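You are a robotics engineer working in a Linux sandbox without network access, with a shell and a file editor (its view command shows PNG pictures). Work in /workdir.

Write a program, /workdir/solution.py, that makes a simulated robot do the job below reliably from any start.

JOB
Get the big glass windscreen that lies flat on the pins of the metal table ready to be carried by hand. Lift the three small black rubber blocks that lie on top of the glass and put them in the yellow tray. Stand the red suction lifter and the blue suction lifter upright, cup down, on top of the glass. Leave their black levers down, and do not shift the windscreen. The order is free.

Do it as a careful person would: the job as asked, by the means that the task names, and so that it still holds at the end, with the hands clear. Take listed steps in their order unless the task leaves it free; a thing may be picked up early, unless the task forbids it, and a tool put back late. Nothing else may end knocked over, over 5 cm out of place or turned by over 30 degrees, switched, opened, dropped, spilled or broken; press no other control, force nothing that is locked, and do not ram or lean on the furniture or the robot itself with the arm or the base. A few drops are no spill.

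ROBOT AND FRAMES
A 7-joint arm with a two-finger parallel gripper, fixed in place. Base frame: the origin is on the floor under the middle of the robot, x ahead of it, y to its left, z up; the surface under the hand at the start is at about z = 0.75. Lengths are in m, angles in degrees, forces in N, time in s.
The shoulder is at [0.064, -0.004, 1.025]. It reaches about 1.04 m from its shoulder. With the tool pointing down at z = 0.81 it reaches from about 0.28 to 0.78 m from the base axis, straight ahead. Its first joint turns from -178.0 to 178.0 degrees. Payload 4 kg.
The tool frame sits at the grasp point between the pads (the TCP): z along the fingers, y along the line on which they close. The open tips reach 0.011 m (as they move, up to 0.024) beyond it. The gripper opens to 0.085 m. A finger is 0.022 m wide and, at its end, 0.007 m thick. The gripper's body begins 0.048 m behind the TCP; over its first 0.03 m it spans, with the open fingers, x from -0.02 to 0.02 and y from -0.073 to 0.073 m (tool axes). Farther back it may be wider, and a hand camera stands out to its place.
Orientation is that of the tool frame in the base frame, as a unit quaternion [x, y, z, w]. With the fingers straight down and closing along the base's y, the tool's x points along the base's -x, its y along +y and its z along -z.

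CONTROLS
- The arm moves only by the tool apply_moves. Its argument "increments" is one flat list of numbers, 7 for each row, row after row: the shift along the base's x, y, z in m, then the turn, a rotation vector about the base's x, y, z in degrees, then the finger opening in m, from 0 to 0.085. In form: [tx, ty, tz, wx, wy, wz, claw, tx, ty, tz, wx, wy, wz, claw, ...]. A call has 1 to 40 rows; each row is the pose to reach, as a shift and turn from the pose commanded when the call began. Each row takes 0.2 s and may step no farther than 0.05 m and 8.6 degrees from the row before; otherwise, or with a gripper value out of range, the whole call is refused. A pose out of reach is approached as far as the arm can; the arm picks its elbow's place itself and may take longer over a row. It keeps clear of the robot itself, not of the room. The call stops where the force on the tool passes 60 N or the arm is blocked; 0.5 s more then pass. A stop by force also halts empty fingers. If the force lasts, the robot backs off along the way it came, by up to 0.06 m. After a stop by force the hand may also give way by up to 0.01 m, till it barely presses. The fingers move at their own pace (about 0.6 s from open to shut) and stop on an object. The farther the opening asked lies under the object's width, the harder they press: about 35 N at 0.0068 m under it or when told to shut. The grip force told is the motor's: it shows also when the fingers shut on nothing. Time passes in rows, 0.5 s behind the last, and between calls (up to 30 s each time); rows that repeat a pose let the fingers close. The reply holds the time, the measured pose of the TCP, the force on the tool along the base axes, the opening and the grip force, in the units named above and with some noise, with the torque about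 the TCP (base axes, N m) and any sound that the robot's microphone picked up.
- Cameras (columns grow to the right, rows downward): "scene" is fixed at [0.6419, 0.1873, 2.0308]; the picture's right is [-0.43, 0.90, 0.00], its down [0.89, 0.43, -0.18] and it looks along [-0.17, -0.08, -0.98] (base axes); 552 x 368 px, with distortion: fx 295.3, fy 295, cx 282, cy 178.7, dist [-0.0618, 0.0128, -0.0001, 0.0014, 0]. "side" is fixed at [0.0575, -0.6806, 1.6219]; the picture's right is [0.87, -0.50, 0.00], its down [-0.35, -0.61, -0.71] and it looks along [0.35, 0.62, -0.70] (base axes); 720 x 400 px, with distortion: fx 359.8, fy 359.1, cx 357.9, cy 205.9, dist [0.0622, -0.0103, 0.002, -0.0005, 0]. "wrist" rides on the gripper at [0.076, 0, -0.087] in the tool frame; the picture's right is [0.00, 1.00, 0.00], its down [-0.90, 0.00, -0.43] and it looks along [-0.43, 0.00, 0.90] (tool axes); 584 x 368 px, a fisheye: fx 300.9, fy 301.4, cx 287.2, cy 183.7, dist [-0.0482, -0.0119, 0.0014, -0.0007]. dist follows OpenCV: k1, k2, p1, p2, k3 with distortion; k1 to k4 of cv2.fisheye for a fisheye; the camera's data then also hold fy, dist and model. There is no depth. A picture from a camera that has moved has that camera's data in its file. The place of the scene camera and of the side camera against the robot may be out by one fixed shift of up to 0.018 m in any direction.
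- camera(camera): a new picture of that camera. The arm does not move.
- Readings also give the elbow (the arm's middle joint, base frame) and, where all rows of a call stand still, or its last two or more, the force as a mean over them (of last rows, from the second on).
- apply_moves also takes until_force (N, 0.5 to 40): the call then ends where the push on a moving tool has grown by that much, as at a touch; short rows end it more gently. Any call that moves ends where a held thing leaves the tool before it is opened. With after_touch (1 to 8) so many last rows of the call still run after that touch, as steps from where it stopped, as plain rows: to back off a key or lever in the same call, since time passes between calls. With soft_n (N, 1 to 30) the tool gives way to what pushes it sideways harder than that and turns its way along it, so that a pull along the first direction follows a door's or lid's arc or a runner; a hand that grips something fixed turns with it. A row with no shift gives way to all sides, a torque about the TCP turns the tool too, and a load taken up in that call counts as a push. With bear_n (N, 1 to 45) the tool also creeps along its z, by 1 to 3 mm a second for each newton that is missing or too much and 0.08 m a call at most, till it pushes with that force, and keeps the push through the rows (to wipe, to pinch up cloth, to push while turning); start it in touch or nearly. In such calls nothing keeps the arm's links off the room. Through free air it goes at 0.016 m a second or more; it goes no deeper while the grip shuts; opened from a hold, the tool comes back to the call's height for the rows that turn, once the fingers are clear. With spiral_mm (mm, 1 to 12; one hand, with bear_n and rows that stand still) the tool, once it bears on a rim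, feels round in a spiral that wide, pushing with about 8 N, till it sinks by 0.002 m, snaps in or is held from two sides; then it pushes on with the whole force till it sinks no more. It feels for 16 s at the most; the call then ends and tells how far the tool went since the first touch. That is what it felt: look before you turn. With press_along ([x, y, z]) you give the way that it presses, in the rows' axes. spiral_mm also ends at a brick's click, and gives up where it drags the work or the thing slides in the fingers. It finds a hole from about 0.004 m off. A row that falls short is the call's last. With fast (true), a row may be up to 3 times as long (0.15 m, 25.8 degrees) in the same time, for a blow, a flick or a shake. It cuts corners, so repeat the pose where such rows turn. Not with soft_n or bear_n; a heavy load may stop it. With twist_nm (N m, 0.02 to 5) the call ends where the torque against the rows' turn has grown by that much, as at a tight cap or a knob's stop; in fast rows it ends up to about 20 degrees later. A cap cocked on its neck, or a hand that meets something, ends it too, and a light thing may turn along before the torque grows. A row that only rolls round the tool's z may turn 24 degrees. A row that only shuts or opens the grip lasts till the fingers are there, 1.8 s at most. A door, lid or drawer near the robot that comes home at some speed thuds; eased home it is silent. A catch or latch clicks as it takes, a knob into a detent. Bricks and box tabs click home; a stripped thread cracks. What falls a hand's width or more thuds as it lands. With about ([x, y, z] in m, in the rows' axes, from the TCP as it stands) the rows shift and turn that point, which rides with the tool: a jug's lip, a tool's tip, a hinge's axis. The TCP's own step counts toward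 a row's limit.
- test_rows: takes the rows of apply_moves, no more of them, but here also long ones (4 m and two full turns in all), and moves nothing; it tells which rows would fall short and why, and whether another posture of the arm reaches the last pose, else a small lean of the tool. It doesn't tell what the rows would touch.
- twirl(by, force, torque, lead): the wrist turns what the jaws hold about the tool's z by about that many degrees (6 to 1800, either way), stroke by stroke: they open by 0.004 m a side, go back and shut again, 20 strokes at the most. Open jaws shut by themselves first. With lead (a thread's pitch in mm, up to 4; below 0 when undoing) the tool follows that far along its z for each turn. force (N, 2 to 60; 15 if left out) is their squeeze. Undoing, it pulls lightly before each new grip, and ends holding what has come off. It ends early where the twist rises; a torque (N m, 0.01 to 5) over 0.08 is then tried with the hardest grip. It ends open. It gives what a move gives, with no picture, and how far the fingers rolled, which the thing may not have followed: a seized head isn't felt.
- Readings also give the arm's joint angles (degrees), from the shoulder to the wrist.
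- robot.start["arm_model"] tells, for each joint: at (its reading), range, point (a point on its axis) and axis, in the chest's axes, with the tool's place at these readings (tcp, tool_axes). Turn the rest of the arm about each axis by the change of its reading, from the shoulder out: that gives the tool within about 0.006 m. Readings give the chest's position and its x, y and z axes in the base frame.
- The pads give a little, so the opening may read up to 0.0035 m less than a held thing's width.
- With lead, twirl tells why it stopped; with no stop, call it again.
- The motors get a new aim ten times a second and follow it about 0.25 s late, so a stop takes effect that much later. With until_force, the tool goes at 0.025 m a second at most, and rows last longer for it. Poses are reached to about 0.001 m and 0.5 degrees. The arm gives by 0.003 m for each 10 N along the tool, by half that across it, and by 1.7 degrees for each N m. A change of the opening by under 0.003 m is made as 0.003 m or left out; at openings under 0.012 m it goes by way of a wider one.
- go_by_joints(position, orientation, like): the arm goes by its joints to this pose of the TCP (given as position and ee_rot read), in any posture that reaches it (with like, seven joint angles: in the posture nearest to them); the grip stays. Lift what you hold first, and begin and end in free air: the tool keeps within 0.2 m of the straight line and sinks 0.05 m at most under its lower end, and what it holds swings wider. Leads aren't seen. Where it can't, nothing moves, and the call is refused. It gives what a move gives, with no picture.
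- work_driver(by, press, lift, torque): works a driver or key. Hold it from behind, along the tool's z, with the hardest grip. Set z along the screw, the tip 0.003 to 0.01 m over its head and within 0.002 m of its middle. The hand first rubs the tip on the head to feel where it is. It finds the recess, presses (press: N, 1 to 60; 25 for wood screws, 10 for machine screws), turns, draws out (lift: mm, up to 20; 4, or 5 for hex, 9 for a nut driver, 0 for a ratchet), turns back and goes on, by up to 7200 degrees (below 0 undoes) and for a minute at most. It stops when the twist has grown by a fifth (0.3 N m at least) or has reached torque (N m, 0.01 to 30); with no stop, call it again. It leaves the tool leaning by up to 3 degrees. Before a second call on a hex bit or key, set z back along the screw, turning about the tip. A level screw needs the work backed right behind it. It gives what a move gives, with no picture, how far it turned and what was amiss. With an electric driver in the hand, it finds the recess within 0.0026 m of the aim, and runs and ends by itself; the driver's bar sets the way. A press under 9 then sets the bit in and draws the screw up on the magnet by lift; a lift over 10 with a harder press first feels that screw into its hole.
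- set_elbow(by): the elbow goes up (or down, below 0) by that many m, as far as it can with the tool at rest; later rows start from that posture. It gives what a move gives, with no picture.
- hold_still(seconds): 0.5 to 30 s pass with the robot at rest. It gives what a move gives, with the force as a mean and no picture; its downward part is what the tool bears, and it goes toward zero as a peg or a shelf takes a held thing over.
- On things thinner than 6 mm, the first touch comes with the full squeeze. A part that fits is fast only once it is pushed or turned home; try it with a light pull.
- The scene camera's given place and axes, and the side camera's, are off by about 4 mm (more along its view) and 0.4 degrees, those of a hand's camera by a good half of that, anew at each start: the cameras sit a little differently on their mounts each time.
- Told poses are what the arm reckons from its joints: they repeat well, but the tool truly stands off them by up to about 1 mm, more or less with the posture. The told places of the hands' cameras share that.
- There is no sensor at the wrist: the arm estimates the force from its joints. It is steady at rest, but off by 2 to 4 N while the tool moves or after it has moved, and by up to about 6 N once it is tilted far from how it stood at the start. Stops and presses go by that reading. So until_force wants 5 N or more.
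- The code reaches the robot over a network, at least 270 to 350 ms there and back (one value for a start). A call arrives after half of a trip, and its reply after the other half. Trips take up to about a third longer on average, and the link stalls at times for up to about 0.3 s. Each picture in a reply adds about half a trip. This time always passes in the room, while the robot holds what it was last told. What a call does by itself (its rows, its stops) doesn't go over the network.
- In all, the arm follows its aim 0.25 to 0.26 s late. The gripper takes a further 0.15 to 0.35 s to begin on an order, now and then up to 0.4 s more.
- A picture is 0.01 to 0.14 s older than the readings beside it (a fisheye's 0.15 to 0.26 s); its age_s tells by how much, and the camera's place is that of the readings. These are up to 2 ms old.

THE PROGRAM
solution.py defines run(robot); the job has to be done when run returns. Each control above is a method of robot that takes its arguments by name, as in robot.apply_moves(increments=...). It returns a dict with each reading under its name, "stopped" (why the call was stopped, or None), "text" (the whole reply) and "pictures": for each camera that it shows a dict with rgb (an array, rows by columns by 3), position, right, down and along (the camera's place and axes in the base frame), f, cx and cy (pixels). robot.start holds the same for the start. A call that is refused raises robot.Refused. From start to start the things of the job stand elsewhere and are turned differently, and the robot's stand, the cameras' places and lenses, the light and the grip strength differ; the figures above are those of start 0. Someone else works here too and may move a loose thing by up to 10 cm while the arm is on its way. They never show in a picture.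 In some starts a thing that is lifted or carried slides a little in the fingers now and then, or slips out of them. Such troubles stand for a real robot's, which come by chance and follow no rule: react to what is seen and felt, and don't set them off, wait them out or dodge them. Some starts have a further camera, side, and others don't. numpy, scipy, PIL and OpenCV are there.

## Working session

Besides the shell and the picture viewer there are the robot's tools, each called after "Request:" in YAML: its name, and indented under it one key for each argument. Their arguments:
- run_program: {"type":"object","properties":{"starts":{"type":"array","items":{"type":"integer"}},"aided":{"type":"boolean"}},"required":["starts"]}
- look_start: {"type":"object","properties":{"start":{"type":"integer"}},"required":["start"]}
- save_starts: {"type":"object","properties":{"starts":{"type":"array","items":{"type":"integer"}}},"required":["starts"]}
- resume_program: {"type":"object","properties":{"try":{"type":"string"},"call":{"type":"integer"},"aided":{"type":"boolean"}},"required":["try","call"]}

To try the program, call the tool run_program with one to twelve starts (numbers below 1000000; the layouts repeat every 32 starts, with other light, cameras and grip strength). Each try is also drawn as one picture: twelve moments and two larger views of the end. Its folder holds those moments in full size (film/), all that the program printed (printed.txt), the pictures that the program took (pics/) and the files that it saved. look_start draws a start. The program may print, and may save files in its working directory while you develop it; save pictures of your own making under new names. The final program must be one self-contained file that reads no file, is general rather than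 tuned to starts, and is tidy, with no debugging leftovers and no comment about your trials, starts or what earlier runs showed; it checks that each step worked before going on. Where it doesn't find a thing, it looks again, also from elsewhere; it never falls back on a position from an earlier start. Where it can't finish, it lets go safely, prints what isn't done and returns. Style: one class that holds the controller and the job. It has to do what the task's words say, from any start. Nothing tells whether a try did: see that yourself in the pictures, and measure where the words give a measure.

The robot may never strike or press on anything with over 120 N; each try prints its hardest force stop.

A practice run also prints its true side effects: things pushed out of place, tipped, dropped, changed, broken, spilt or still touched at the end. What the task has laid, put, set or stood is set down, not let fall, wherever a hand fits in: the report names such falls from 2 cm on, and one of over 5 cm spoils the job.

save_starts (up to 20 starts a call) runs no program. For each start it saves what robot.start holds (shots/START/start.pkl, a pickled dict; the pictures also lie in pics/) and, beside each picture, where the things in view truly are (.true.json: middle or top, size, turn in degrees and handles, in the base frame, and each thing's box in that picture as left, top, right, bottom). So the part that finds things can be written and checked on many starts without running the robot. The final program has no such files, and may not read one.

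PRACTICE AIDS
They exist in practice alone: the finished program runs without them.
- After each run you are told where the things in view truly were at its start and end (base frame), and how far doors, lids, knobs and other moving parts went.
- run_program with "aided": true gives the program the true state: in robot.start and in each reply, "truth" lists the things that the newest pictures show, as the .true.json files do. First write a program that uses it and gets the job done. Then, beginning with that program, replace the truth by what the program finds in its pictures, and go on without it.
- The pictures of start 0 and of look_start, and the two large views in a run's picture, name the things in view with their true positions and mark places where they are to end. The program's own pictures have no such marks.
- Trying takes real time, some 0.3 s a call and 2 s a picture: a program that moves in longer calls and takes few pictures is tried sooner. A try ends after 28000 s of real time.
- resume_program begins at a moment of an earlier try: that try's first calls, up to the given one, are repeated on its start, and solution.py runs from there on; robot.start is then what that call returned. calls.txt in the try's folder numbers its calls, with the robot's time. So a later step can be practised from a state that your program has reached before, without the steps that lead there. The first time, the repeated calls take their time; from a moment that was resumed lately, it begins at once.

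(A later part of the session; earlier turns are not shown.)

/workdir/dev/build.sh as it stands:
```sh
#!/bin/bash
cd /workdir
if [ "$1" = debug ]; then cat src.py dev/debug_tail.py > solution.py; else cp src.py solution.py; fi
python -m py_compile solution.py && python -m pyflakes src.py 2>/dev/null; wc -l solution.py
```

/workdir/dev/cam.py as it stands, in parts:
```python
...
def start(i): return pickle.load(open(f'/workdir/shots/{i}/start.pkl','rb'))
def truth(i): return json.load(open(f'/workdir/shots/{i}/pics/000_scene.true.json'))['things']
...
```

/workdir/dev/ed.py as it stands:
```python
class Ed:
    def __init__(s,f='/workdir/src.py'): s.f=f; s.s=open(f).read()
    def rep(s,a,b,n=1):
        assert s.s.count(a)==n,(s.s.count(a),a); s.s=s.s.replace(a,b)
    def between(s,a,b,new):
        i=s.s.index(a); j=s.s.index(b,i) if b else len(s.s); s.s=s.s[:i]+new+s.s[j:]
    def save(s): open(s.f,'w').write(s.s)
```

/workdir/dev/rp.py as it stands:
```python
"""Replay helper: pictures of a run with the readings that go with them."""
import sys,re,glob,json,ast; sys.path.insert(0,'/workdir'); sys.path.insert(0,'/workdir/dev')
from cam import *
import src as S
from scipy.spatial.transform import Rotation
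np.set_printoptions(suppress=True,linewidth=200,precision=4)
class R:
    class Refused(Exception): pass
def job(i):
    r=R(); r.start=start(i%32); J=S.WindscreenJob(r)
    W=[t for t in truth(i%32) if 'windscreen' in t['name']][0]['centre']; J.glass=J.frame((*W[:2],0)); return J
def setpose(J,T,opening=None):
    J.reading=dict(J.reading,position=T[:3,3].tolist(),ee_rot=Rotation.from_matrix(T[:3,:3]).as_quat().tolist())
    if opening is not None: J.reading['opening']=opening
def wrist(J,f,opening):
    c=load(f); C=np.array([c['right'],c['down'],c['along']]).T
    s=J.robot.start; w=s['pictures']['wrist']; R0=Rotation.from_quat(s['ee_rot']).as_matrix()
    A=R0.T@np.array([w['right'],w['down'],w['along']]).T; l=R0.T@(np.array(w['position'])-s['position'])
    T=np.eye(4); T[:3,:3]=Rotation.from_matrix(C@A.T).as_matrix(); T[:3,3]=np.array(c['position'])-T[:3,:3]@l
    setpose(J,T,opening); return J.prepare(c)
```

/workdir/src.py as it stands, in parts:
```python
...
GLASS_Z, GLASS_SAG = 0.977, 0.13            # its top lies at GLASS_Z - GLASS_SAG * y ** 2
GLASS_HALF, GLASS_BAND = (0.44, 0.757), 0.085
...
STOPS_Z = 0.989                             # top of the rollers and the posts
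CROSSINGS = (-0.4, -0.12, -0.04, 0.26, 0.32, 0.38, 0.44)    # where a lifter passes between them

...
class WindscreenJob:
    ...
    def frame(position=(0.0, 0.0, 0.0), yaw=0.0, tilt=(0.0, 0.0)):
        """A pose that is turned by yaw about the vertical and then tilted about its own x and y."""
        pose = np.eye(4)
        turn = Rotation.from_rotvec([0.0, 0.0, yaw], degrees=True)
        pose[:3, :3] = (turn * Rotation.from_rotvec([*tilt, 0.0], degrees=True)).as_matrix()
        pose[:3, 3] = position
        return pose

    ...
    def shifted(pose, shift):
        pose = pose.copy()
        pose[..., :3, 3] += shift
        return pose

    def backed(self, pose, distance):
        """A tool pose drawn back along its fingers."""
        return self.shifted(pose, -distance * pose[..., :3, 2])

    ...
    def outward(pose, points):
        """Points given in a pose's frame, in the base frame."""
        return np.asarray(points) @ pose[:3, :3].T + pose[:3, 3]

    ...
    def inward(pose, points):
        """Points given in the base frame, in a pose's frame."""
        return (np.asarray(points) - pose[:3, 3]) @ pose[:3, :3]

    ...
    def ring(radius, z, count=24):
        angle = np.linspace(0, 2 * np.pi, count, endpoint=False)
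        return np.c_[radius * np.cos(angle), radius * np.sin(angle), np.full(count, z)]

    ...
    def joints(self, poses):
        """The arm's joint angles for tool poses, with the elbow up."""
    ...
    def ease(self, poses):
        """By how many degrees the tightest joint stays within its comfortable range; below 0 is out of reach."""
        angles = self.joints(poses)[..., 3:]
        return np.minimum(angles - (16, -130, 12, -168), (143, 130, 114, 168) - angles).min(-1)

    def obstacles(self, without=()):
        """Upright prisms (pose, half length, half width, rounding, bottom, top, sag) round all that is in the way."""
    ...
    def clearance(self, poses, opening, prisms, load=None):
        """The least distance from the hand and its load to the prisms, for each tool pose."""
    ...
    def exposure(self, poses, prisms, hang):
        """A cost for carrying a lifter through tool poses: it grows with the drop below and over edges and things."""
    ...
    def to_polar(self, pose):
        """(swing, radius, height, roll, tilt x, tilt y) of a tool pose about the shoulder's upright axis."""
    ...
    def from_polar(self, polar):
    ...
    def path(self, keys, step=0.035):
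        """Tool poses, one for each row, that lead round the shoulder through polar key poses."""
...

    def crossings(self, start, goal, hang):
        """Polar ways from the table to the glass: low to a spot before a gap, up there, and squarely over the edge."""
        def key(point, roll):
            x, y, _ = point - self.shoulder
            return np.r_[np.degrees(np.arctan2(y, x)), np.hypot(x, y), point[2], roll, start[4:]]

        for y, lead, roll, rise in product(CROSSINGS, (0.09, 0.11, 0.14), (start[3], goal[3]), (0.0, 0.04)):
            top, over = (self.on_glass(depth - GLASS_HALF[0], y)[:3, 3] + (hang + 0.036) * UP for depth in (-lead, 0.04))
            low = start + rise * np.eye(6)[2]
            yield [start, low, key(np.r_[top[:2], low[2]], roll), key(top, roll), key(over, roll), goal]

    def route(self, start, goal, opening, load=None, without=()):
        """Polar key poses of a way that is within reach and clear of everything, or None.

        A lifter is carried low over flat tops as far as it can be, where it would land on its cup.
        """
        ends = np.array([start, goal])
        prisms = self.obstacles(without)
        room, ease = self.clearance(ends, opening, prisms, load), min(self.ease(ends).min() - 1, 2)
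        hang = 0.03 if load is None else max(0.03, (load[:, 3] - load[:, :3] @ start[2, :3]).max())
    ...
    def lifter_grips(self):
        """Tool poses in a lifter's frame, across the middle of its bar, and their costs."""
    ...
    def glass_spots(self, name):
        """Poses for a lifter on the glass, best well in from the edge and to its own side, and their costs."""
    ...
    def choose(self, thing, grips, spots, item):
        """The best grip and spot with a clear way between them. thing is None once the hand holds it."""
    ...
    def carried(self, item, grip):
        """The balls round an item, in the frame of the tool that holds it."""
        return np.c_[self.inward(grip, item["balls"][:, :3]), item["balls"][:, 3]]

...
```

View /tmp/g.png

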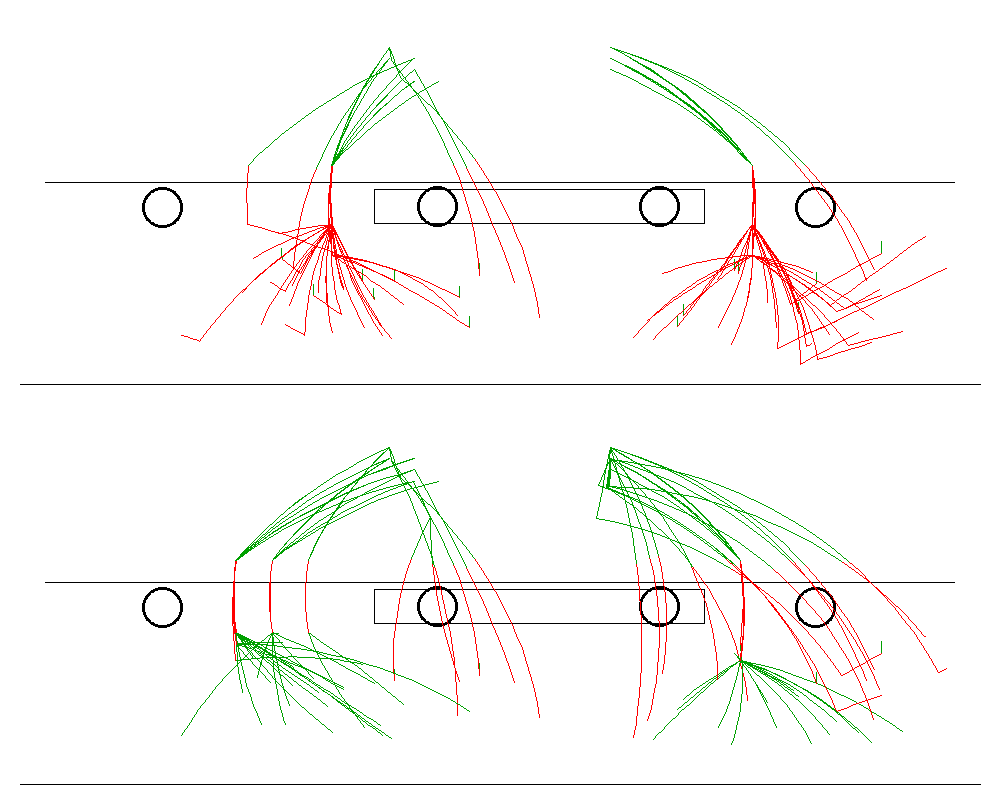

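```bash
cd /workdir/dev; cat > t11.py <<'EOF'
from rp import *
from multiprocessing import Pool
from itertools import product
def one(i):
    J=job(i); T=truth(i); txt=[]
    L=sorted([t for t in T if t['name']=='suction lifter'],key=lambda t:-t['centre'][1])
    for n,t in zip(S.LIFTERS,L): J.things[n]=J.frame((*t['centre'][:2],0.75),t['yaw'])
    t=[t for t in T if 'top' in t][0]; J.things['tray']=J.frame((*t['top'][:2],0.75),t['yaw'])
    balls = [(*point, 0.016) for point in J.ring(0.045, 0.015, 12)]+[(0.0, -0.068, 0.039, 0.017), (-0.047, 0.0, .086, 0.013), (0.047, 0.0, .086, 0.013)]
    for n in S.LIFTERS:
        setpose(J,J.from_polar([(0,0.47,1.2,0,0,-20)])[0],0.046)
        item = {"name": n, "opening": 0.052, "release": 0.046,"standoff": 0.11, "guard": 0.05, "balls": np.array(balls)}
        g,p=J.choose(J.things[n],J.lifter_grips(),J.glass_spots(n),item)
        J.held=n; load=J.carried(item,g); start=J.shifted(J.things[n]@g,S.LIFT*S.UP); goal=J.shifted(p,S.HOVER*S.UP); hang=g[2,3]
        keys=J.route(start,goal,0.022,load); P=J.path(keys,0.028); Q=P[:,:3,3]-J.glass[:3,3]
        high=np.sum((Q[:,2]-hang-0.75>0.15)&(Q[:,0]<-0.415))
        if high>12:
            txt.append(f'{i} {n} high {high} start {J.to_polar(start).round(2)} goal {J.to_polar(goal).round(2)} glass {J.glass[:2,3]} at {J.inward(J.glass,start[:3,3])[:2]}')
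            pr=J.obstacles(); rows=[]
            for keys in J.crossings(J.to_polar(start),J.to_polar(goal),hang):
                P=J.path(keys,0.02); c=J.clearance(P,0.022,pr,load); c0=J.clearance(P,0.022,pr); e=J.ease(P)
                c[:2]=1
                rows.append((round(J.exposure(J.path(keys,.028),pr,hang),1),round(c.min(),3),round(c0.min(),3),round(e.min()),J.inward(J.glass,P[c.argmin(),:3,3]).round(2),J.joints(P[e.argmin()]).round(0)[3:],P[e.argmin(),2,3].round(2)))
            rows.sort(key=lambda r:r[0])
            txt+= ['    '+' '.join(map(str,r)) for r in rows[:4]]
        J.held=None; J.things[n]=p@np.linalg.inv(g)
    return txt
if __name__=='__main__':
    with Pool(2) as P: print('\n'.join(sum(P.map(one,range(32)),[])))
EOF
python t11.py
```

```text
1 blue high 15 start [-48.59   0.55   0.86  27.4    8.87 -28.66] goal [ -5.94   0.75   1.11   3.05  11.66 -28.5 ] glass [1.027 0.106] at [-0.601  -0.5211]
    19.3 -0.0 0.019 18 [-0.56 -0.46  0.9 ] [ 34. -16.  74.  10.] 1.11
    19.3 -0.0 0.021 8 [-0.57 -0.48  0.9 ] [114. -44.  20.  50.] 0.9
    19.5 0.009 0.027 18 [-0.58 -0.49  0.9 ] [ 34. -16.  74.  10.] 1.11
    19.5 0.007 0.029 7 [-0.57 -0.47  0.9 ] [116. -47.  19.  53.] 0.9
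3 red high 14 start [ 40.99   0.51   0.86 -41.99  -0.   -30.  ] goal [ 22.91   0.77   1.11   7.57  -1.88 -28.95] glass [1.028 0.156] at [-0.586  0.176]
    12.9 0.017 0.054 -16 [-0.56  0.24  0.9 ] [  0.  23.  95. -45.] 1.07
    12.9 0.014 0.036 -16 [-0.53  0.44  1.  ] [ 0. -5. 86.  8.] 1.07
    13.1 -0.001 0.051 -16 [-0.56  0.24  0.86] [  0.  23.  95. -45.] 1.07
    13.1 -0.003 0.036 -16 [-0.57  0.22  0.86] [ 0. -5. 86.  8.] 1.07
4 red high 16 start [-5.69  0.24  0.86 50.5  -8.87 28.66] goal [  7.14   0.72   1.11 156.39  -6.18  29.47] glass [ 0.977 -0.094] at [-0.6775  0.0701]
    14.0 0.02 0.027 -16 [-0.57  0.23  0.9 ] [  0.  32. 129.  55.] 1.07
    14.3 0.003 0.02 -16 [-0.57  0.23  0.86] [  0.  32. 129.  55.] 1.07
    14.5 0.012 0.034 -16 [-0.58  0.22  0.86] [  0.  32. 129.  56.] 1.08
    14.7 0.015 0.038 -4 [-0.59  0.23  0.86] [ 25.  28. 118.  47.] 1.08
5 blue high 17 start [-44.07   0.44   0.86 108.07   0.   -30.  ] goal [ -5.96   0.75   1.11   5.25   2.81 -29.98] glass [1.027 0.106] at [-0.6506 -0.4121]
    13.4 0.03 0.034 -16 [-0.58 -0.4   0.86] [  0. -33. 127. 103.] 1.08
    13.6 0.031 0.034 -16 [-0.4  -0.4   1.08] [  0. -33. 127. 103.] 1.08
    13.8 0.014 0.02 -16 [-0.55 -0.4   0.86] [  0. -33. 127. 103.] 1.08
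    14.0 0.026 0.026 -16 [-0.55 -0.4   0.9 ] [  0. -33. 127. 103.] 1.08
7 blue high 17 start [-34.17   0.34   0.86  11.28  22.68  19.64] goal [  -9.7     0.76    1.11 -121.91   20.82   21.75] glass [1.027 0.056] at [-0.6873 -0.246 ]
    14.1 -0.022 -0.022 -26 [-0.58 -0.4   0.86] [  0. -23. 140.   5.] 1.08
    14.3 -0.007 -0.007 -26 [-0.58 -0.4   0.9 ] [  0. -23. 140.   5.] 1.08
    14.6 -0.035 -0.035 -26 [-0.56 -0.38  0.86] [  0. -23. 140.   5.] 1.08
    14.7 -0.01 -0.01 -26 [-0.56 -0.38  0.9 ] [  0. -23. 140.   5.] 1.08
13 blue high 16 start [-59.88   0.67   0.86 -27.12  -0.   -30.  ] goal [ -9.74   0.76   1.11  -5.96   2.7  -29.29] glass [1.027 0.056] at [-0.6319 -0.633 ]
    13.8 -0.004 0.014 8 [-0.59 -0.52  0.86] [116.  61.  20. -93.] 0.86
    13.8 -0.001 0.021 -7 [-0.59 -0.52  0.86] [120.  57.   5. -64.] 0.86
    14.0 -0.004 0.014 13 [-0.59 -0.52  0.9 ] [113.  47.  25. -78.] 0.9
    14.0 -0.001 0.021 -1 [-0.59 -0.52  0.9 ] [117.  22.  11. -29.] 0.9
15 red high 13 start [ 13.11   0.36   0.86 -33.42 -16.64 -24.96] goal [ 18.91   0.77   1.11  30.32 -18.09 -23.33] glass [1.027 0.106] at [-0.6184 -0.0248]
    16.3 0.022 0.06 13 [-0.58 -0.04  0.9 ] [29.  5. 74. 28.] 1.11
    16.6 0.007 0.043 13 [-0.58 -0.04  0.86] [29.  5. 74. 28.] 1.11
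    16.8 0.022 0.072 -9 [-0.58 -0.04  0.9 ] [138.  55.   3. -26.] 0.9
    17.1 0.007 0.064 -33 [-0.58 -0.04  0.86] [ 142.  163.    9. -134.] 0.86
15 blue high 16 start [-48.31   0.57   0.86  43.31   0.   -30.  ] goal [ -5.95   0.75   1.11   5.23   2.81 -29.98] glass [1.027 0.106] at [-0.591  -0.5281]
    13.4 0.01 0.026 19 [-0.58 -0.49  0.86] [115. -56.  31. 108.] 0.86
    13.4 0.01 0.026 -8 [-0.58 -0.49  0.86] [126. -96.   4. 102.] 0.86
    13.6 0.01 0.032 23 [-0.58 -0.49  0.9 ] [39. -7. 69.  9.] 1.11
    13.6 0.01 0.032 -3 [-0.58 -0.49  0.9 ] [123. -26.   9.  33.] 0.9
18 red high 13 start [ 32.46   0.42   0.86 -67.46   0.   -30.  ] goal [ 22.93   0.77   1.11   7.55  -1.88 -28.95] glass [1.028 0.156] at [-0.6162  0.0674]
    14.1 0.007 0.039 -16 [-0.58  0.2   0.86] [  0.  31. 108. -68.] 1.08
    14.3 0.022 0.042 -16 [-0.58  0.2   0.9 ] [  0.  31. 108. -68.] 1.08
    14.5 0.007 0.038 -2 [-0.58  0.21  0.86] [107.  10.  10. -13.] 0.86
    14.7 0.022 0.041 4 [-0.58  0.21  0.9 ] [105.   6.  16.  -9.] 0.9
21 blue high 19 start [-58.65   0.55   0.86 121.65   0.    30.  ] goal [ -2.16   0.75   1.11 151.54  -2.42  28.64] glass [1.028 0.156] at [-0.6845 -0.6219]
    13.8 0.004 0.004 14 [-0.58 -0.4   0.86] [ 30.  14.  77. 146.] 1.11
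    13.8 0.011 0.029 8 [-0.61 -0.5   0.86] [126.  74.  20.  70.] 0.86
    14.0 0.005 0.006 14 [-0.6  -0.48  0.9 ] [ 30.  14.  77. 146.] 1.11
    14.0 0.011 0.029 12 [-0.61 -0.5   0.9 ] [123.  55.  24.  90.] 0.9
22 blue high 14 start [-60.52   0.65   0.86  17.05   7.09 -23.97] goal [-10.13   0.73   1.11 -21.91   9.44 -22.54] glass [0.977 0.056] at [-0.5962 -0.6234]
    22.9 -0.045 -0.045 19 [-0.47 -0.53  0.9 ] [ 35.  -0.  77. -22.] 1.11
    22.9 -0.045 -0.045 18 [-0.47 -0.53  0.9 ] [ 90.   3.  30. -22.] 0.9
    23.2 -0.016 0.003 19 [-0.56 -0.54  0.9 ] [ 35.  -0.  77. -22.] 1.11
    23.2 -0.017 0.004 8 [-0.56 -0.55  0.9 ] [112.   9.  20. -32.] 0.9
24 blue high 16 start [-56.69   0.69   0.86  16.88  18.52 -16.79] goal [-10.1    0.73   1.11 -38.31  20.37 -14.73] glass [0.977 0.056] at [-0.5362 -0.6359]
    18.0 -0.016 -0.008 18 [-0.54 -0.58  0.86] [ 34.  -8.  78. -35.] 1.11
    18.0 -0.016 -0.009 -1 [-0.54 -0.58  0.86] [121. -30.  11.  -6.] 0.86
    18.2 -0.016 -0.002 18 [-0.54 -0.58  0.9 ] [ 34.  -8.  78. -35.] 1.11
    18.2 -0.016 -0.009 6 [-0.54 -0.58  0.9 ] [118. -18.  18. -19.] 0.9
25 blue high 14 start [-34.38   0.38   0.86  -3.    22.15 -11.59] goal [-10.12   0.73   1.11 -67.83  22.76  -8.9 ] glass [0.977 0.056] at [-0.6032 -0.2706]
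    13.5 0.013 0.041 18 [-0.58 -0.36  0.86] [125. -45.  36.  55.] 0.86
    13.7 0.025 0.042 19 [-0.59 -0.31  0.9 ] [ 35.  -0.  77. -68.] 1.11
    14.0 0.013 0.039 -4 [-0.58 -0.35  0.86] [123.   0.   8. -63.] 0.86
    14.2 0.024 0.039 4 [-0.6  -0.29  0.9 ] [122. -12.  16. -44.] 0.9
26 blue high 14 start [-35.97   0.44   0.86 115.97   0.   -30.  ] goal [ -5.99   0.75   1.11 -24.63   2.42 -28.64] glass [1.027 0.106] at [-0.6128 -0.363 ]
    13.8 0.03 0.036 -16 [-0.58 -0.4   0.86] [  0. -31. 130. 110.] 1.08
    14.0 0.031 0.036 -16 [-0.4  -0.4   1.08] [  0. -31. 130. 110.] 1.08
    14.2 0.009 0.009 -16 [-0.55 -0.4   0.86] [  0. -31. 130. 110.] 1.08
    14.4 0.018 0.018 -16 [-0.55 -0.4   0.9 ] [  0. -31. 130. 110.] 1.08
27 red high 13 start [ -9.97   0.35   0.86  30.16  18.52 -16.79] goal [  7.14   0.72   1.11 -69.38  17.23 -19.23] glass [ 0.977 -0.094] at [-0.5757  0.0338]
    18.8 0.003 0.036 17 [-0.58 -0.    0.86] [ 33.  14.  80. -75.] 1.11
    19.2 0.019 0.036 17 [-0.58  0.02  0.9 ] [ 33.  14.  80. -75.] 1.11
    19.9 -0.022 -0.022 -8 [-0.54  0.11  0.86] [131. -17.   4. -28.] 0.86
    19.9 -0.022 -0.022 -6 [-0.54  0.1   0.86] [127. -12.   6. -33.] 0.86
27 blue high 18 start [-69.35   0.78   0.86  77.04 -16.64 -24.96] goal [-21.7    0.75   1.11  54.67 -14.29 -26.5 ] glass [ 0.977 -0.094] at [-0.6421 -0.6354]
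    13.8 0.02 0.041 15 [-0.59 -0.47  0.86] [ 31. -16.  76.  61.] 1.11
    13.8 0.019 0.033 8 [-0.59 -0.49  0.86] [102. -43.  20. 100.] 0.86
    14.0 0.02 0.044 15 [-0.59 -0.47  0.9 ] [ 31. -16.  76.  61.] 1.11
    14.0 0.019 0.038 13 [-0.59 -0.49  0.9 ] [100. -34.  25.  90.] 0.9
28 blue high 14 start [-63.12   0.72   0.86 131.12   0.    25.  ] goal [ -6.22   0.72   1.11 155.71  -2.39  23.65] glass [0.977 0.106] at [-0.5933 -0.7448]
    22.1 -0.033 -0.033 -16 [-0.23 -0.02  0.9 ] [  0.  21. 101. 130.] 1.07
    22.1 -0.033 -0.033 11 [-0.23 -0.02  0.9 ] [ 27.  12.  80. 151.] 1.07
    22.4 -0.046 -0.046 16 [-0.36 -0.49  0.86] [ 32.   9.  81. 152.] 1.11
    22.4 -0.046 -0.046 14 [-0.36 -0.49  0.86] [101.  30.  26. 124.] 0.86
29 red high 17 start [ -2.47   0.24   0.86  84.78  16.64 -24.96] goal [ 18.49   0.76   1.11 -36.49  13.99 -25.87] glass [0.977 0.056] at [-0.6804 -0.0661]
    16.7 0.022 0.036 -2 [-0.58 -0.12  0.9 ] [ 37. -25. 116.  90.] 1.1
    16.8 0.021 0.049 -2 [-0.58 -0.04  0.9 ] [ 38. -25. 116.  91.] 1.1
    17.0 -0.003 0.018 -2 [-0.58 -0.12  0.86] [ 37. -25. 116.  90.] 1.1
    17.1 -0.003 0.047 -2 [-0.58 -0.04  0.86] [ 38. -25. 116.  91.] 1.1
29 blue high 15 start [-61.44   0.63   0.86  35.44   0.   -25.  ] goal [-10.13   0.73   1.11  -5.44   2.67 -24.29] glass [0.977 0.056] at [-0.6152 -0.6104]
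    22.4 -0.016 0.006 19 [-0.56 -0.5   0.9 ] [35. -0. 77. -5.] 1.11
    22.4 -0.016 0.006 8 [-0.56 -0.5   0.9 ] [112.   9.  20. -15.] 0.9
    22.9 -0.016 -0.011 16 [-0.56 -0.5   0.86] [109. -40.  28.  80.] 0.86
    22.9 -0.016 -0.011 1 [-0.56 -0.5   0.86] [115.  14.  13. -21.] 0.86
30 blue high 17 start [-15.02   0.26   0.86   9.13  22.68  19.64] goal [  -2.08    0.77    1.11 -129.53   20.82   21.75] glass [1.028 0.156] at [-0.7176 -0.2232]
    14.3 -0.035 -0.035 -26 [-0.58 -0.4   0.86] [  0. -24. 140.   3.] 1.08
    14.5 -0.01 -0.01 -26 [-0.58 -0.4   0.9 ] [  0. -24. 140.   3.] 1.08
    15.0 0.026 0.061 -32 [-0.59 -0.38  0.86] [ 131. -162.    3.   33.] 0.86
    15.2 0.031 0.061 -6 [-0.4  -0.4   1.08] [ 128.  -10.    6. -119.] 0.9
```

```bash
cd /workdir; cat > /tmp/e.py <<'EOF'
import sys; sys.path.insert(0,'/workdir/dev')
from ed import Ed
e=Ed()
e.rep('''CROSSINGS = (-0.4, -0.12, -0.04, 0.26, 0.32, 0.38, 0.44)    # where a lifter passes between them''',
'''CROSSINGS = (-0.4, -0.08, 0.27, 0.35, 0.43)  # where a lifter passes between them''')
e.between('''    def crossings(self, start, goal, hang):''','''    def route(self, start''',
'''    def crossings(self, start, goal, hang):
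        """Polar ways from the table to the glass: low to a spot before a gap, up there, and squarely over the edge."""
        def key(depth, y, height, share):
            ahead, side, _ = self.outward(self.glass, (depth - GLASS_HALF[0], y, 0.0)) - self.shoulder
            roll = start[3] + share * (goal[3] - start[3])
            return np.r_[np.degrees(np.arctan2(side, ahead)), np.hypot(ahead, side), height, roll, start[4:]]

        start_y = self.inward(self.glass, self.from_polar([start])[0, :3, 3])[1]
        for y, lead, (early, late) in product(CROSSINGS, (0.09, 0.13), ((0.0, 0.0), (0.0, 0.5), (0.5, 0.5), (1.0, 1.0))):
            low, high = start[2] + 0.01, GLASS_Z - GLASS_SAG * y * y + hang + 0.036
            rest = [key(-lead, y, low + 0.03, early), key(-lead, y, high, late), key(0.04, y, high, late), goal]
            yield [start, *rest]
            yield [start, key(-0.19, start_y, low + 0.02, early / 3), key(-0.19, (start_y + 3 * y) / 4, low + 0.03, early), *rest]

''')
e.save()
EOF
python /tmp/e.py; cd dev; time python t10.py
```

```text
exposure 25.087135416666662 rows 37.6875 high rows 20.828125 top 0.2799999999999999 time 0.2283407561480999 ease [ 2.3473  5.3121 15.6696]
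exposure 14.34582809337798 rows 34.53125 high rows 9.640625 top 0.27379159026162814 time 0.18103531748056412 ease [ 3.694   9.8676 15.707 ]
[(26, 8), (17, 10), (18, 8), (15, 15), (20, 8), (17, 10), (20, 8), (25, 10), (33, 8), (21, 10), (17, 8), (24, 10), (16, 8), (17, 10), (19, 8), (33, 10), (29, 8), (18, 10), (16, 8), (20, 10), (18, 8), (16, 10), (17, 8), (19, 10), (26, 8), (31, 10), (26, 8), (19, 10), (19, 8), (17, 10), (13, 8), (15, 10), (24, 8), (19, 10), (21, 8), (21, 10), (25, 8), (22, 10), (18, 8), (19, 10), (16, 10), (19, 10), (15, 8), (20, 19), (29, 8), (14, 14), (13, 8), (30, 10), (19, 8), (20, 10), (15, 8), (24, 10), (21, 8), (31, 10), (13, 11), (19, 10), (27, 8), (26, 14), (17, 17), (15, 15), (21, 8), (36, 10), (26, 8), (21, 10)]
real	0m42.189s
user	1m16.456s
sys	0m2.637s
```

```bash
cd /workdir; cat > /tmp/e.py <<'EOF'
import sys; sys.path.insert(0,'/workdir/dev')
from ed import Ed
e=Ed()
e.rep('''CROSSINGS = (-0.4, -0.08, 0.27, 0.35, 0.43)  # where a lifter passes between them''',
'''GAPS = (-0.4, -0.08, 0.27, 0.35, 0.43)      # where a lifter passes between them''')
e.between('''        start_y = self.inward(self.glass, self.from_polar''','''    def route(self, start''',
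'''        start_y = self.inward(self.glass, self.from_polar([start])[0, :3, 3])[1]
        turns = (0.0, 0.0), (0.0, 0.5), (0.5, 0.5), (1.0, 1.0)      # share of the roll done before and after the rise
        for y, lead, (early, late) in product(GAPS, (0.09, 0.13), turns):
            low, high = start[2] + 0.04, GLASS_Z - GLASS_SAG * y * y + hang + 0.036
            detour = [key(-0.19, start_y, low - 0.01, early / 3), key(-0.19, (start_y + 3 * y) / 4, low, early)]
            onward = [key(-lead, y, low, early), key(-lead, y, high, late), key(0.04, y, high, late), goal]
            yield [start, *onward]
            yield [start, *detour, *onward]

''')
e.rep("grips.append(self.backed(grip, -0.002))","grips.append(self.backed(grip, -0.008))")
e.rep('''"release": 0.046, "standoff": 0.11,
                "guard": 0.05,''','''"release": 0.046, "standoff": 0.115,
                "guard": 0.055,''')
e.save()
EOF
python /tmp/e.py; dev/build.sh debug; grep -n "tray stays\|Setback" runs/011_start43/log.txt
```

```text
1055 solution.py
46:[57] tray stays 0.9319525
78:[102] tray stays 0.954506
109:[145] tray stays 0.8579904
110:Setback: the tray has moved.
120:[161] tray stays 0.8582304
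121:Setback: the tray has moved.
131:[177] tray stays 0.954652
151:Setback: the red lifter isn't where it was.
```

Request:
run_program:
  starts: [39,42,46,10]

```text
start 39: the program ran to its end; ended at 255 s after 103 calls; force stops 0; side effects: none; picture: runs/012_start39/film.png
truly, at the start (base frame, m): spacer block middle [0.68, 0.02, 0.982], turned 180.0 degrees; kit tray top [0.334, 0.073, 0.754], turned 13.0 degrees; spacer block middle [0.7, 0.12, 0.982], turned 180.0 degrees; spacer block middle [0.66, -0.101, 0.979], turned 180.0 degrees; suction lifter middle [0.403, 0.401, 0.798], turned -84.0 degrees; black-edged windscreen middle [1.027, 0.056, 0.937], turned 180.0 degrees; suction lifter middle [0.34, -0.191, 0.798], turned -27.0 degrees; near stop roller middle [0.544, 0.16, 0.901], turned to 0.0 degrees (shut 0.0, open 360.0); red lifter lever middle [0.376, 0.398, 0.787], turned to -0.0 degrees (shut 0.0, open 52.0); kit tray middle [0.334, 0.073, 0.767], turned 13.0 degrees
truly, at the end (base frame, m): spacer block middle [0.307, 0.067, 0.76], turned 43.0 degrees; kit tray top [0.334, 0.073, 0.754], turned 13.0 degrees; spacer block middle [0.361, 0.08, 0.76], turned -32.0 degrees; spacer block middle [0.272, 0.096, 0.76], turned -33.0 degrees; suction lifter middle [0.79, 0.238, 1.021], turned -165.0 degrees; black-edged windscreen middle [1.027, 0.056, 0.937], turned 180.0 degrees; suction lifter middle [0.812, -0.128, 1.021], turned -150.0 degrees; far stop roller middle [0.544, -0.21, 0.901], turned to 0.0 degrees (shut 0.0, open 360.0); blue lifter lever middle [0.798, -0.104, 1.01], turned to -0.0 degrees (shut 0.0, open 52.0); near stop roller middle [0.544, 0.16, 0.901], turned to 0.0 degrees (shut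 0.0, open 360.0)
truly, parts that move: near stop roller turns from 0 (shut) to 360 (open) degrees: 0 at the start, 0 to 0 on the way, 0 at the end; red lifter lever turns from 0 (shut) to 52 (open) degrees: -0 at the start, -0 to -0 on the way, -0 at the end; far stop roller turns from 0 (shut) to 360 (open) degrees: 0 at the start, 0 to 0 on the way, 0 at the end; blue lifter lever turns from 0 (shut) to 52 (open) degrees: -0 at the start, -0 to -0 on the way, -0 at the end; glass feeler slides from 0 (shut) to 25 (open) mm: 10.8 at the start, 10.8 to 10.8 on the way, 10.8 at the end
Done: the blocks lie in the tray and both lifters stand on the glass.

start 42: the program ran to its end; ended at 317 s after 127 calls; force stops 0; side effects: none; picture: runs/012_start42/film.png
truly, at the start (base frame, m): spacer block middle [0.68, 0.12, 0.982], turned -180.0 degrees; kit tray top [0.338, 0.126, 0.754], turned -80.0 degrees; spacer block middle [0.7, 0.22, 0.982], turned 180.0 degrees; spacer block middle [0.66, 0.0, 0.979], turned -180.0 degrees; suction lifter middle [0.495, 0.526, 0.798], turned 179.0 degrees; black-edged windscreen middle [1.027, 0.156, 0.937], turned -180.0 degrees; suction lifter middle [0.383, -0.342, 0.798], turned 138.0 degrees; far stop roller middle [0.544, -0.11, 0.901], turned to 0.0 degrees (shut 0.0, open 360.0); blue lifter lever middle [0.401, -0.322, 0.787], turned to -0.0 degrees (shut 0.0, open 52.0)
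truly, at the end (base frame, m): spacer block middle [0.349, 0.07, 0.76], turned 85.0 degrees; kit tray top [0.338, 0.126, 0.754], turned -80.0 degrees; spacer block middle [0.335, 0.151, 0.76], turned 85.0 degrees; spacer block middle [0.294, 0.174, 0.76], turned -35.0 degrees; suction lifter middle [0.769, 0.293, 1.023], turned -180.0 degrees; black-edged windscreen middle [1.027, 0.156, 0.937], turned -180.0 degrees; suction lifter middle [0.828, -0.028, 1.021], turned 106.0 degrees; far stop roller middle [0.544, -0.11, 0.901], turned to 0.0 degrees (shut 0.0, open 360.0); blue lifter lever middle [0.853, -0.02, 1.009], turned to -0.0 degrees (shut 0.0, open 52.0); near stop roller middle [0.544, 0.26, 0.901], turned to 0.0 degrees (shut 0.0, open 360.0)
truly, parts that move: far stop roller turns from 0 (shut) to 360 (open) degrees: 0 at the start, 0 to 0 on the way, 0 at the end; blue lifter lever turns from 0 (shut) to 52 (open) degrees: -0 at the start, -0 to -0 on the way, -0 at the end; near stop roller turns from 0 (shut) to 360 (open) degrees: 0 at the start, 0 to 0 on the way, 0 at the end; red lifter lever turns from 0 (shut) to 52 (open) degrees: -0 at the start, -0 to -0 on the way, -0 at the end
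Setback: the red lifter slipped out of the fingers.
Setback: the blue lifter slipped out of the fingers.
Done: the blocks lie in the tray and both lifters stand on the glass.

start 46: the program ran to its end; ended at 283 s after 116 calls; force stops 0; side effects: none; picture: runs/012_start46/film.png
truly, at the start (base frame, m): spacer block middle [0.63, 0.07, 0.982], turned 180.0 degrees; kit tray top [0.349, 0.186, 0.754], turned -74.0 degrees; spacer block middle [0.65, 0.17, 0.982], turned 180.0 degrees; spacer block middle [0.61, -0.05, 0.979], turned 180.0 degrees; suction lifter middle [0.341, 0.534, 0.798], turned 67.0 degrees; black-edged windscreen middle [0.977, 0.106, 0.937], turned 180.0 degrees; suction lifter middle [0.409, -0.285, 0.798], turned 0.0 degrees; near stop roller middle [0.494, 0.21, 0.901], turned to 0.0 degrees (shut 0.0, open 360.0); kit tray middle [0.349, 0.186, 0.767], turned -74.0 degrees
truly, at the end (base frame, m): spacer block middle [0.36, 0.163, 0.76], turned -29.0 degrees; kit tray top [0.349, 0.186, 0.754], turned -74.0 degrees; spacer block middle [0.311, 0.206, 0.76], turned 2.0 degrees; spacer block middle [0.378, 0.228, 0.76], turned 2.0 degrees; suction lifter middle [0.759, 0.288, 1.021], turned 44.0 degrees; black-edged windscreen middle [0.977, 0.106, 0.937], turned 180.0 degrees; suction lifter middle [0.777, -0.076, 1.021], turned -44.0 degrees; far stop roller middle [0.494, -0.16, 0.901], turned to 0.0 degrees (shut 0.0, open 360.0); blue lifter lever middle [0.758, -0.095, 1.008], turned to -0.0 degrees (shut 0.0, open 52.0); near stop roller middle [0.494, 0.21, 0.901], turned to 0.0 degrees (shut 0.0, open 360.0)
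truly, parts that move: near stop roller turns from 0 (shut) to 360 (open) degrees: 0 at the start, 0 to 0 on the way, 0 at the end; far stop roller turns from 0 (shut) to 360 (open) degrees: 0 at the start, 0 to 0 on the way, 0 at the end; blue lifter lever turns from 0 (shut) to 52 (open) degrees: -0 at the start, -0 to -0 on the way, -0 at the end; red lifter lever turns from 0 (shut) to 52 (open) degrees: -0 at the start, -0 to -0 on the way, -0 at the end
Setback: the red lifter slipped out of the fingers.
Done: the blocks lie in the tray and both lifters stand on the glass.

start 10: the program ran to its end; ended at 254 s after 106 calls; force stops 0; side effects: none; picture: runs/012_start10/film.png
truly, at the start (base frame, m): spacer block middle [0.68, 0.12, 0.982], turned 180.0 degrees; kit tray top [0.338, 0.126, 0.754], turned -80.0 degrees; spacer block middle [0.7, 0.22, 0.982], turned 180.0 degrees; spacer block middle [0.66, -0.001, 0.979], turned 180.0 degrees; suction lifter middle [0.495, 0.526, 0.798], turned 179.0 degrees; black-edged windscreen middle [1.028, 0.156, 0.937], turned 180.0 degrees; suction lifter middle [0.383, -0.342, 0.798], turned 138.0 degrees; far stop roller middle [0.544, -0.11, 0.901], turned to 0.0 degrees (shut 0.0, open 360.0); kit tray middle [0.338, 0.126, 0.767], turned -80.0 degrees; near stop roller middle [0.544, 0.26, 0.901], turned to 0.0 degrees (shut 0.0, open 360.0)
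truly, at the end (base frame, m): spacer block middle [0.341, 0.101, 0.76], turned -51.0 degrees; kit tray top [0.338, 0.126, 0.754], turned -80.0 degrees; spacer block middle [0.331, 0.156, 0.76], turned 84.0 degrees; spacer block middle [0.292, 0.178, 0.76], turned -35.0 degrees; suction lifter middle [0.769, 0.3, 1.023], turned -150.0 degrees; black-edged windscreen middle [1.028, 0.156, 0.937], turned 180.0 degrees; suction lifter middle [0.827, -0.026, 1.021], turned 135.0 degrees; far stop roller middle [0.544, -0.11, 0.901], turned to 0.0 degrees (shut 0.0, open 360.0); blue lifter lever middle [0.846, -0.006, 1.01], turned to -0.0 degrees (shut 0.0, open 52.0); near stop roller middle [0.544, 0.26, 0.901], turned to 0.0 degrees (shut 0.0, open 360.0)
truly, parts that move: far stop roller turns from 0 (shut) to 360 (open) degrees: 0 at the start, 0 to 0 on the way, 0 at the end; near stop roller turns from 0 (shut) to 360 (open) degrees: 0 at the start, 0 to 0 on the way, 0 at the end; blue lifter lever turns from 0 (shut) to 52 (open) degrees: -0 at the start, -0 to -0 on the way, -0 at the end; red lifter lever turns from 0 (shut) to 52 (open) degrees: -0 at the start, -0 to -0 on the way, -0 at the end
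Done: the blocks lie in the tray and both lifters stand on the glass.
```

```bash
cd /workdir; for s in 42 46; do grep -B4 -A4 "slipped" runs/012_start$s/log.txt | cut -c1-230; echo; done; sed -n 100,131p runs/011_start43/log.txt | cut -c1-250; ls runs/011_start43/pics | grep png | tr '\n' ' '
```

```text
[165]   at [0.4997, 0.5258, 0.8295] F [0.51, 0.13, -0.96] o 0.0211 43.7 q [71.5, 54.7, 20.0, 70.6, 15.4, 43.1, -73.2] apply_moves {} {}
[167]   at [0.5005, 0.5259, 0.8595] F [-0.1, -0.1, -5.7] o 0.0211 43.6 q [71.2, 52.4, 19.7, 69.2, 15.3, 46.4, -71.6] apply_moves {} {}
[167] choice red None [22.83, 0.77, 1.05, 7.56, -1.86, -29.22]
[169]   at [0.4962, 0.5038, 0.9891] F [-0.5, -2.2, 1.2] o 0.0 35.5 q [66.2, 37.1, 13.7, 72.8, 16.4, 49.9, -53.0] apply_moves {} {'stopped': 'stopped in row 6: the held thing left the tool; the commanded pose is now the measured on
Setback: the red lifter slipped out of the fingers.
[172]   at [0.3537, 0.3397, 1.2001] F [-0.2, -0.9, -0.6] o 0.0425 0.1 q [48.0, 8.1, -1.1, 71.4, 0.1, 85.4, 0.3] apply_moves {} {}
[173]   at [0.3542, 0.3401, 1.1998] F [-0.3, -0.9, -0.6] o 0.0425 0.0 q [48.1, 8.3, -1.0, 71.2, 0.1, 85.4, 0.2] go_by_joints {} {}
[176]   at [0.4879, 0.4569, 0.981] F [1.3, -1.0, -1.2] o 0.0425 0.1 q [40.8, 40.5, -6.7, 60.7, -1.1, 70.4, 33.7] apply_moves {} {}
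[176]   see tray False [([0.3357, 0.1267, 0.75], 97.8, 0.856, 0.06)]
--
[240]   at [0.3865, -0.3415, 0.83] F [1.1, -1.49, -0.1] o 0.0217 43.7 q [-66.0, 34.3, -2.5, 117.0, -61.3, 30.2, 72.2] apply_moves {} {}
[242]   at [0.3863, -0.3422, 0.8592] F [0.4, -3.2, -5.1] o 0.0217 42.9 q [-63.6, 30.4, 0.6, 115.8, -56.1, 34.1, 65.0] apply_moves {} {}
[242] choice blue None [-2.16, 0.77, 1.05, -47.27, 24.77, -17.79]
[244]   at [0.4574, -0.2461, 0.9111] F [-0.1, -1.2, -0.3] o 0.0 35.3 q [-50.0, 23.7, -0.4, 113.7, -46.2, 39.2, 53.0] apply_moves {} {'stopped': 'stopped in row 6: the held thing left the tool; the commanded pose is now the measure
Setback: the blue lifter slipped out of the fingers.
[247]   at [0.4419, -0.237, 1.2004] F [2.8, -1.3, -1.9] o 0.0428 0.0 q [-26.4, 8.2, 7.2, 71.1, -1.5, 85.9, 1.4] apply_moves {} {}
[248]   at [0.4431, -0.237, 1.2002] F [2.8, -1.6, -2.2] o 0.0428 0.1 q [-30.9, 8.5, 1.4, 70.7, -0.4, 86.0, 0.5] go_by_joints {} {}
[253]   at [0.4555, -0.2941, 0.9806] F [0.3, -2.0, -0.8] o 0.0428 0.1 q [-51.3, 33.8, -16.6, 74.6, 0.4, 78.7, 125.2] apply_moves {} {}
[253]   see blue True [([0.4248, -0.2945, 0.75], 146.7, 0.947, 1.0)]

[174]   at [0.34, 0.5404, 0.8288] F [0.25, 0.75, 0.24] o 0.0212 29.9 q [33.5, 46.9, -30.3, 96.4, 1.3, 18.8, 11.4] apply_moves {} {}
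[176]   at [0.339, 0.5409, 0.8588] F [-0.2, 0.8, -4.0] o 0.0212 30.1 q [33.2, 43.8, -31.0, 95.3, 0.6, 22.6, 10.6] apply_moves {} {}
[176] choice red None [22.73, 0.76, 1.05, -25.74, 13.79, -25.46]
[179]   at [0.4473, 0.5384, 1.0405] F [-0.5, 0.2, -1.9] o 0.0 23.1 q [37.7, 32.5, -18.2, 72.6, -3.1, 48.7, -7.4] apply_moves {} {'stopped': 'stopped in row 11: the held thing left the tool; the commanded pose is now the measured o
Setback: the red lifter slipped out of the fingers.
[182]   at [0.3227, 0.3645, 1.2002] F [0.2, 1.3, -1.1] o 0.0428 0.0 q [38.4, 9.1, -19.5, 70.8, 3.8, 85.5, -2.7] apply_moves {} {}
[184]   at [0.3224, 0.365, 1.2004] F [0.6, 1.3, -1.0] o 0.0428 0.0 q [52.2, 8.3, -2.3, 71.1, 0.3, 85.6, 0.1] go_by_joints {} {}
[186]   at [0.4391, 0.4513, 0.9686] F [-0.3, 0.0, -0.1] o 0.0428 0.0 q [38.1, 31.6, -8.1, 82.1, -10.7, 51.7, 44.9] apply_moves {} {}
[186]   see tray False [([0.3416, 0.1887, 0.75], 103.6, 0.85, 0.09)]

[130]   at [0.6075, -0.0484, 1.0311] F [-0.8, 0.5, -1.0] o 0.0163 43.8 q [-19.2, 24.6, -18.3, 81.3, 5.3, 60.1, 0.4] apply_moves {} {}
[134]   at [0.4206, 0.1727, 1.0619] F [0.0, 0.0, 0.1] o 0.0163 44.2 q [3.3, 5.5, -26.7, 99.8, 6.4, 63.4, -23.5] apply_moves {} {}
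[138]   at [0.2326, 0.2144, 1.0106] F [-1.9, -0.4, -0.3] o 0.0163 44.2 q [10.8, -8.6, -40.5, 119.9, 0.4, 58.8, -35.5] apply_moves {} {}
[138]   see tray True [([0.2725, 0.232, 0.75], 120.4, 0.944, 1.0)]
[138]   see red True [([0.3179, 0.4605, 0.75], -175.0, 0.97, 0.96)]
[138]   see blue True [([0.3114, -0.1816, 0.75], -178.7, 0.91, 0.99)]
[138]   see blocks tray 2 [([0.2892, 0.2167, 0.754], 92.6, 0.984, 1.0), ([0.2629, 0.2608, 0.754], 15.8, 0.984, 1.0)]
[138] choice block None [58.74, 0.31, 0.78, 106.81, -0.16, -15.2]
[145]   at [0.2187, 0.2603, 0.8318] F [-0.1, -0.2, 0.1] o 0.0163 43.5 q [17.4, 31.4, -37.2, 123.8, 7.1, 36.8, 108.2] apply_moves {} {}
[145] tray stays 0.8579904
Setback: the tray has moved.
[150]   at [0.2947, 0.384, 1.1994] F [-1.4, 0.4, -0.5] o 0.0163 43.7 q [34.2, 10.4, -30.8, 70.3, 6.4, 85.9, -4.9] apply_moves {} {}
[152]   at [0.2937, 0.3845, 1.2002] F [-1.2, -0.1, -0.5] o 0.0163 44.0 q [57.4, 8.4, -1.4, 71.0, 0.3, 85.7, 0.1] go_by_joints {} {}
[155]   at [0.241, 0.1965, 1.0112] F [-0.6, 0.7, -0.4] o 0.0163 44.0 q [48.9, -10.5, 1.7, 123.5, 0.1, 57.0, 0.1] apply_moves {} {}
[155]   see tray True [([0.2694, 0.2322, 0.75], 120.2, 0.95, 1.0)]
[155]   see red False [([0.3152, 0.458, 0.75], -168.4, 0.995, 0.08)]
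[155]   see blue False [([0.3053, -0.1791, 0.75], -9.3, 0.994, 0.12)]
[155]   see blocks tray 2 [([0.2861, 0.2166, 0.754], 93.1, 0.984, 1.0), ([0.2599, 0.2613, 0.754], 13.8, 0.977, 1.0)]
[155] choice block None [59.26, 0.3, 0.78, 106.11, -0.16, -15.2]
[161]   at [0.2157, 0.262, 0.8311] F [-0.2, -1.7, -1.7] o 0.0163 43.6 q [47.0, 25.6, 1.8, 125.2, -22.5, 39.0, 138.9] apply_moves {} {}
[161] tray stays 0.8582304
Setback: the tray has moved.
[166]   at [0.2893, 0.386, 1.2003] F [-0.7, -0.9, -0.9] o 0.0163 43.8 q [69.7, 7.8, 12.9, 71.9, -2.1, 85.3, 1.9] apply_moves {} {}
[168]   at [0.2898, 0.3873, 1.2002] F [-1.1, 0.0, -0.8] o 0.0163 44.0 q [60.0, 8.5, 0.9, 70.8, -0.1, 85.8, 0.3] go_by_joints {} {}
[174]   at [0.3422, 0.3033, 0.9945] F [-0.4, 0.1, -1.1] o 0.0163 43.8 q [37.1, 35.1, -16.9, 73.2, 6.6, 95.6, 144.3] apply_moves {} {}
[174]   see tray True [([0.2711, 0.2199, 0.75], 120.6, 0.963, 1.0)]
[174]   see red True [([0.3161, 0.4508, 0.75], -176.0, 0.975, 0.81)]
[174]   see blue True [([0.3085, -0.197, 0.75], -179.2, 0.901, 1.0)]
[174]   see blocks tray 2 [([0.2606, 0.2508, 0.754], 15.9, 0.96, 1.0), ([0.2868, 0.2057, 0.754], 92.7, 0.959, 1.0)]
[174] choice block None [57.74, 0.29, 0.78, 108.06, -0.16, -15.2]
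[177]   at [0.2172, 0.248, 0.8318] F [0.1, 0.6, -0.7] o 0.0163 44.0 q [31.7, 25.9, -15.7, 126.3, -10.9, 36.3, 128.6] apply_moves {} {}
[177] tray stays 0.954652
000_scene.png 000_side.png 000_wrist.png 003_wrist.png 005_wrist.png 008_wrist.png 011_wrist.png 013_wrist.png 016_wrist.png 019_wrist.png 027_wrist.png 031_wrist.png 038_wrist.png 041_wrist.png 043_wrist.png 046_wrist.png 054_wrist.png 057_wrist.png 063_wrist.png 066_wrist.png 068_wrist.png 070_wrist.png 079_wrist.png 081_wrist.png 087_wrist.png 089_wrist.png 094_wrist.png 097_wrist.png 103_wrist.png 105_wrist.png 107_wrist.png 110_wrist.png 114_wrist.png 117_wrist.png 119_wrist.png 121_wrist.png 133_wrist.png 136_wrist.png 138_wrist.png 140_wrist.png 152_wrist.png 154_wrist.png 157_wrist.png 159_wrist.png 
```

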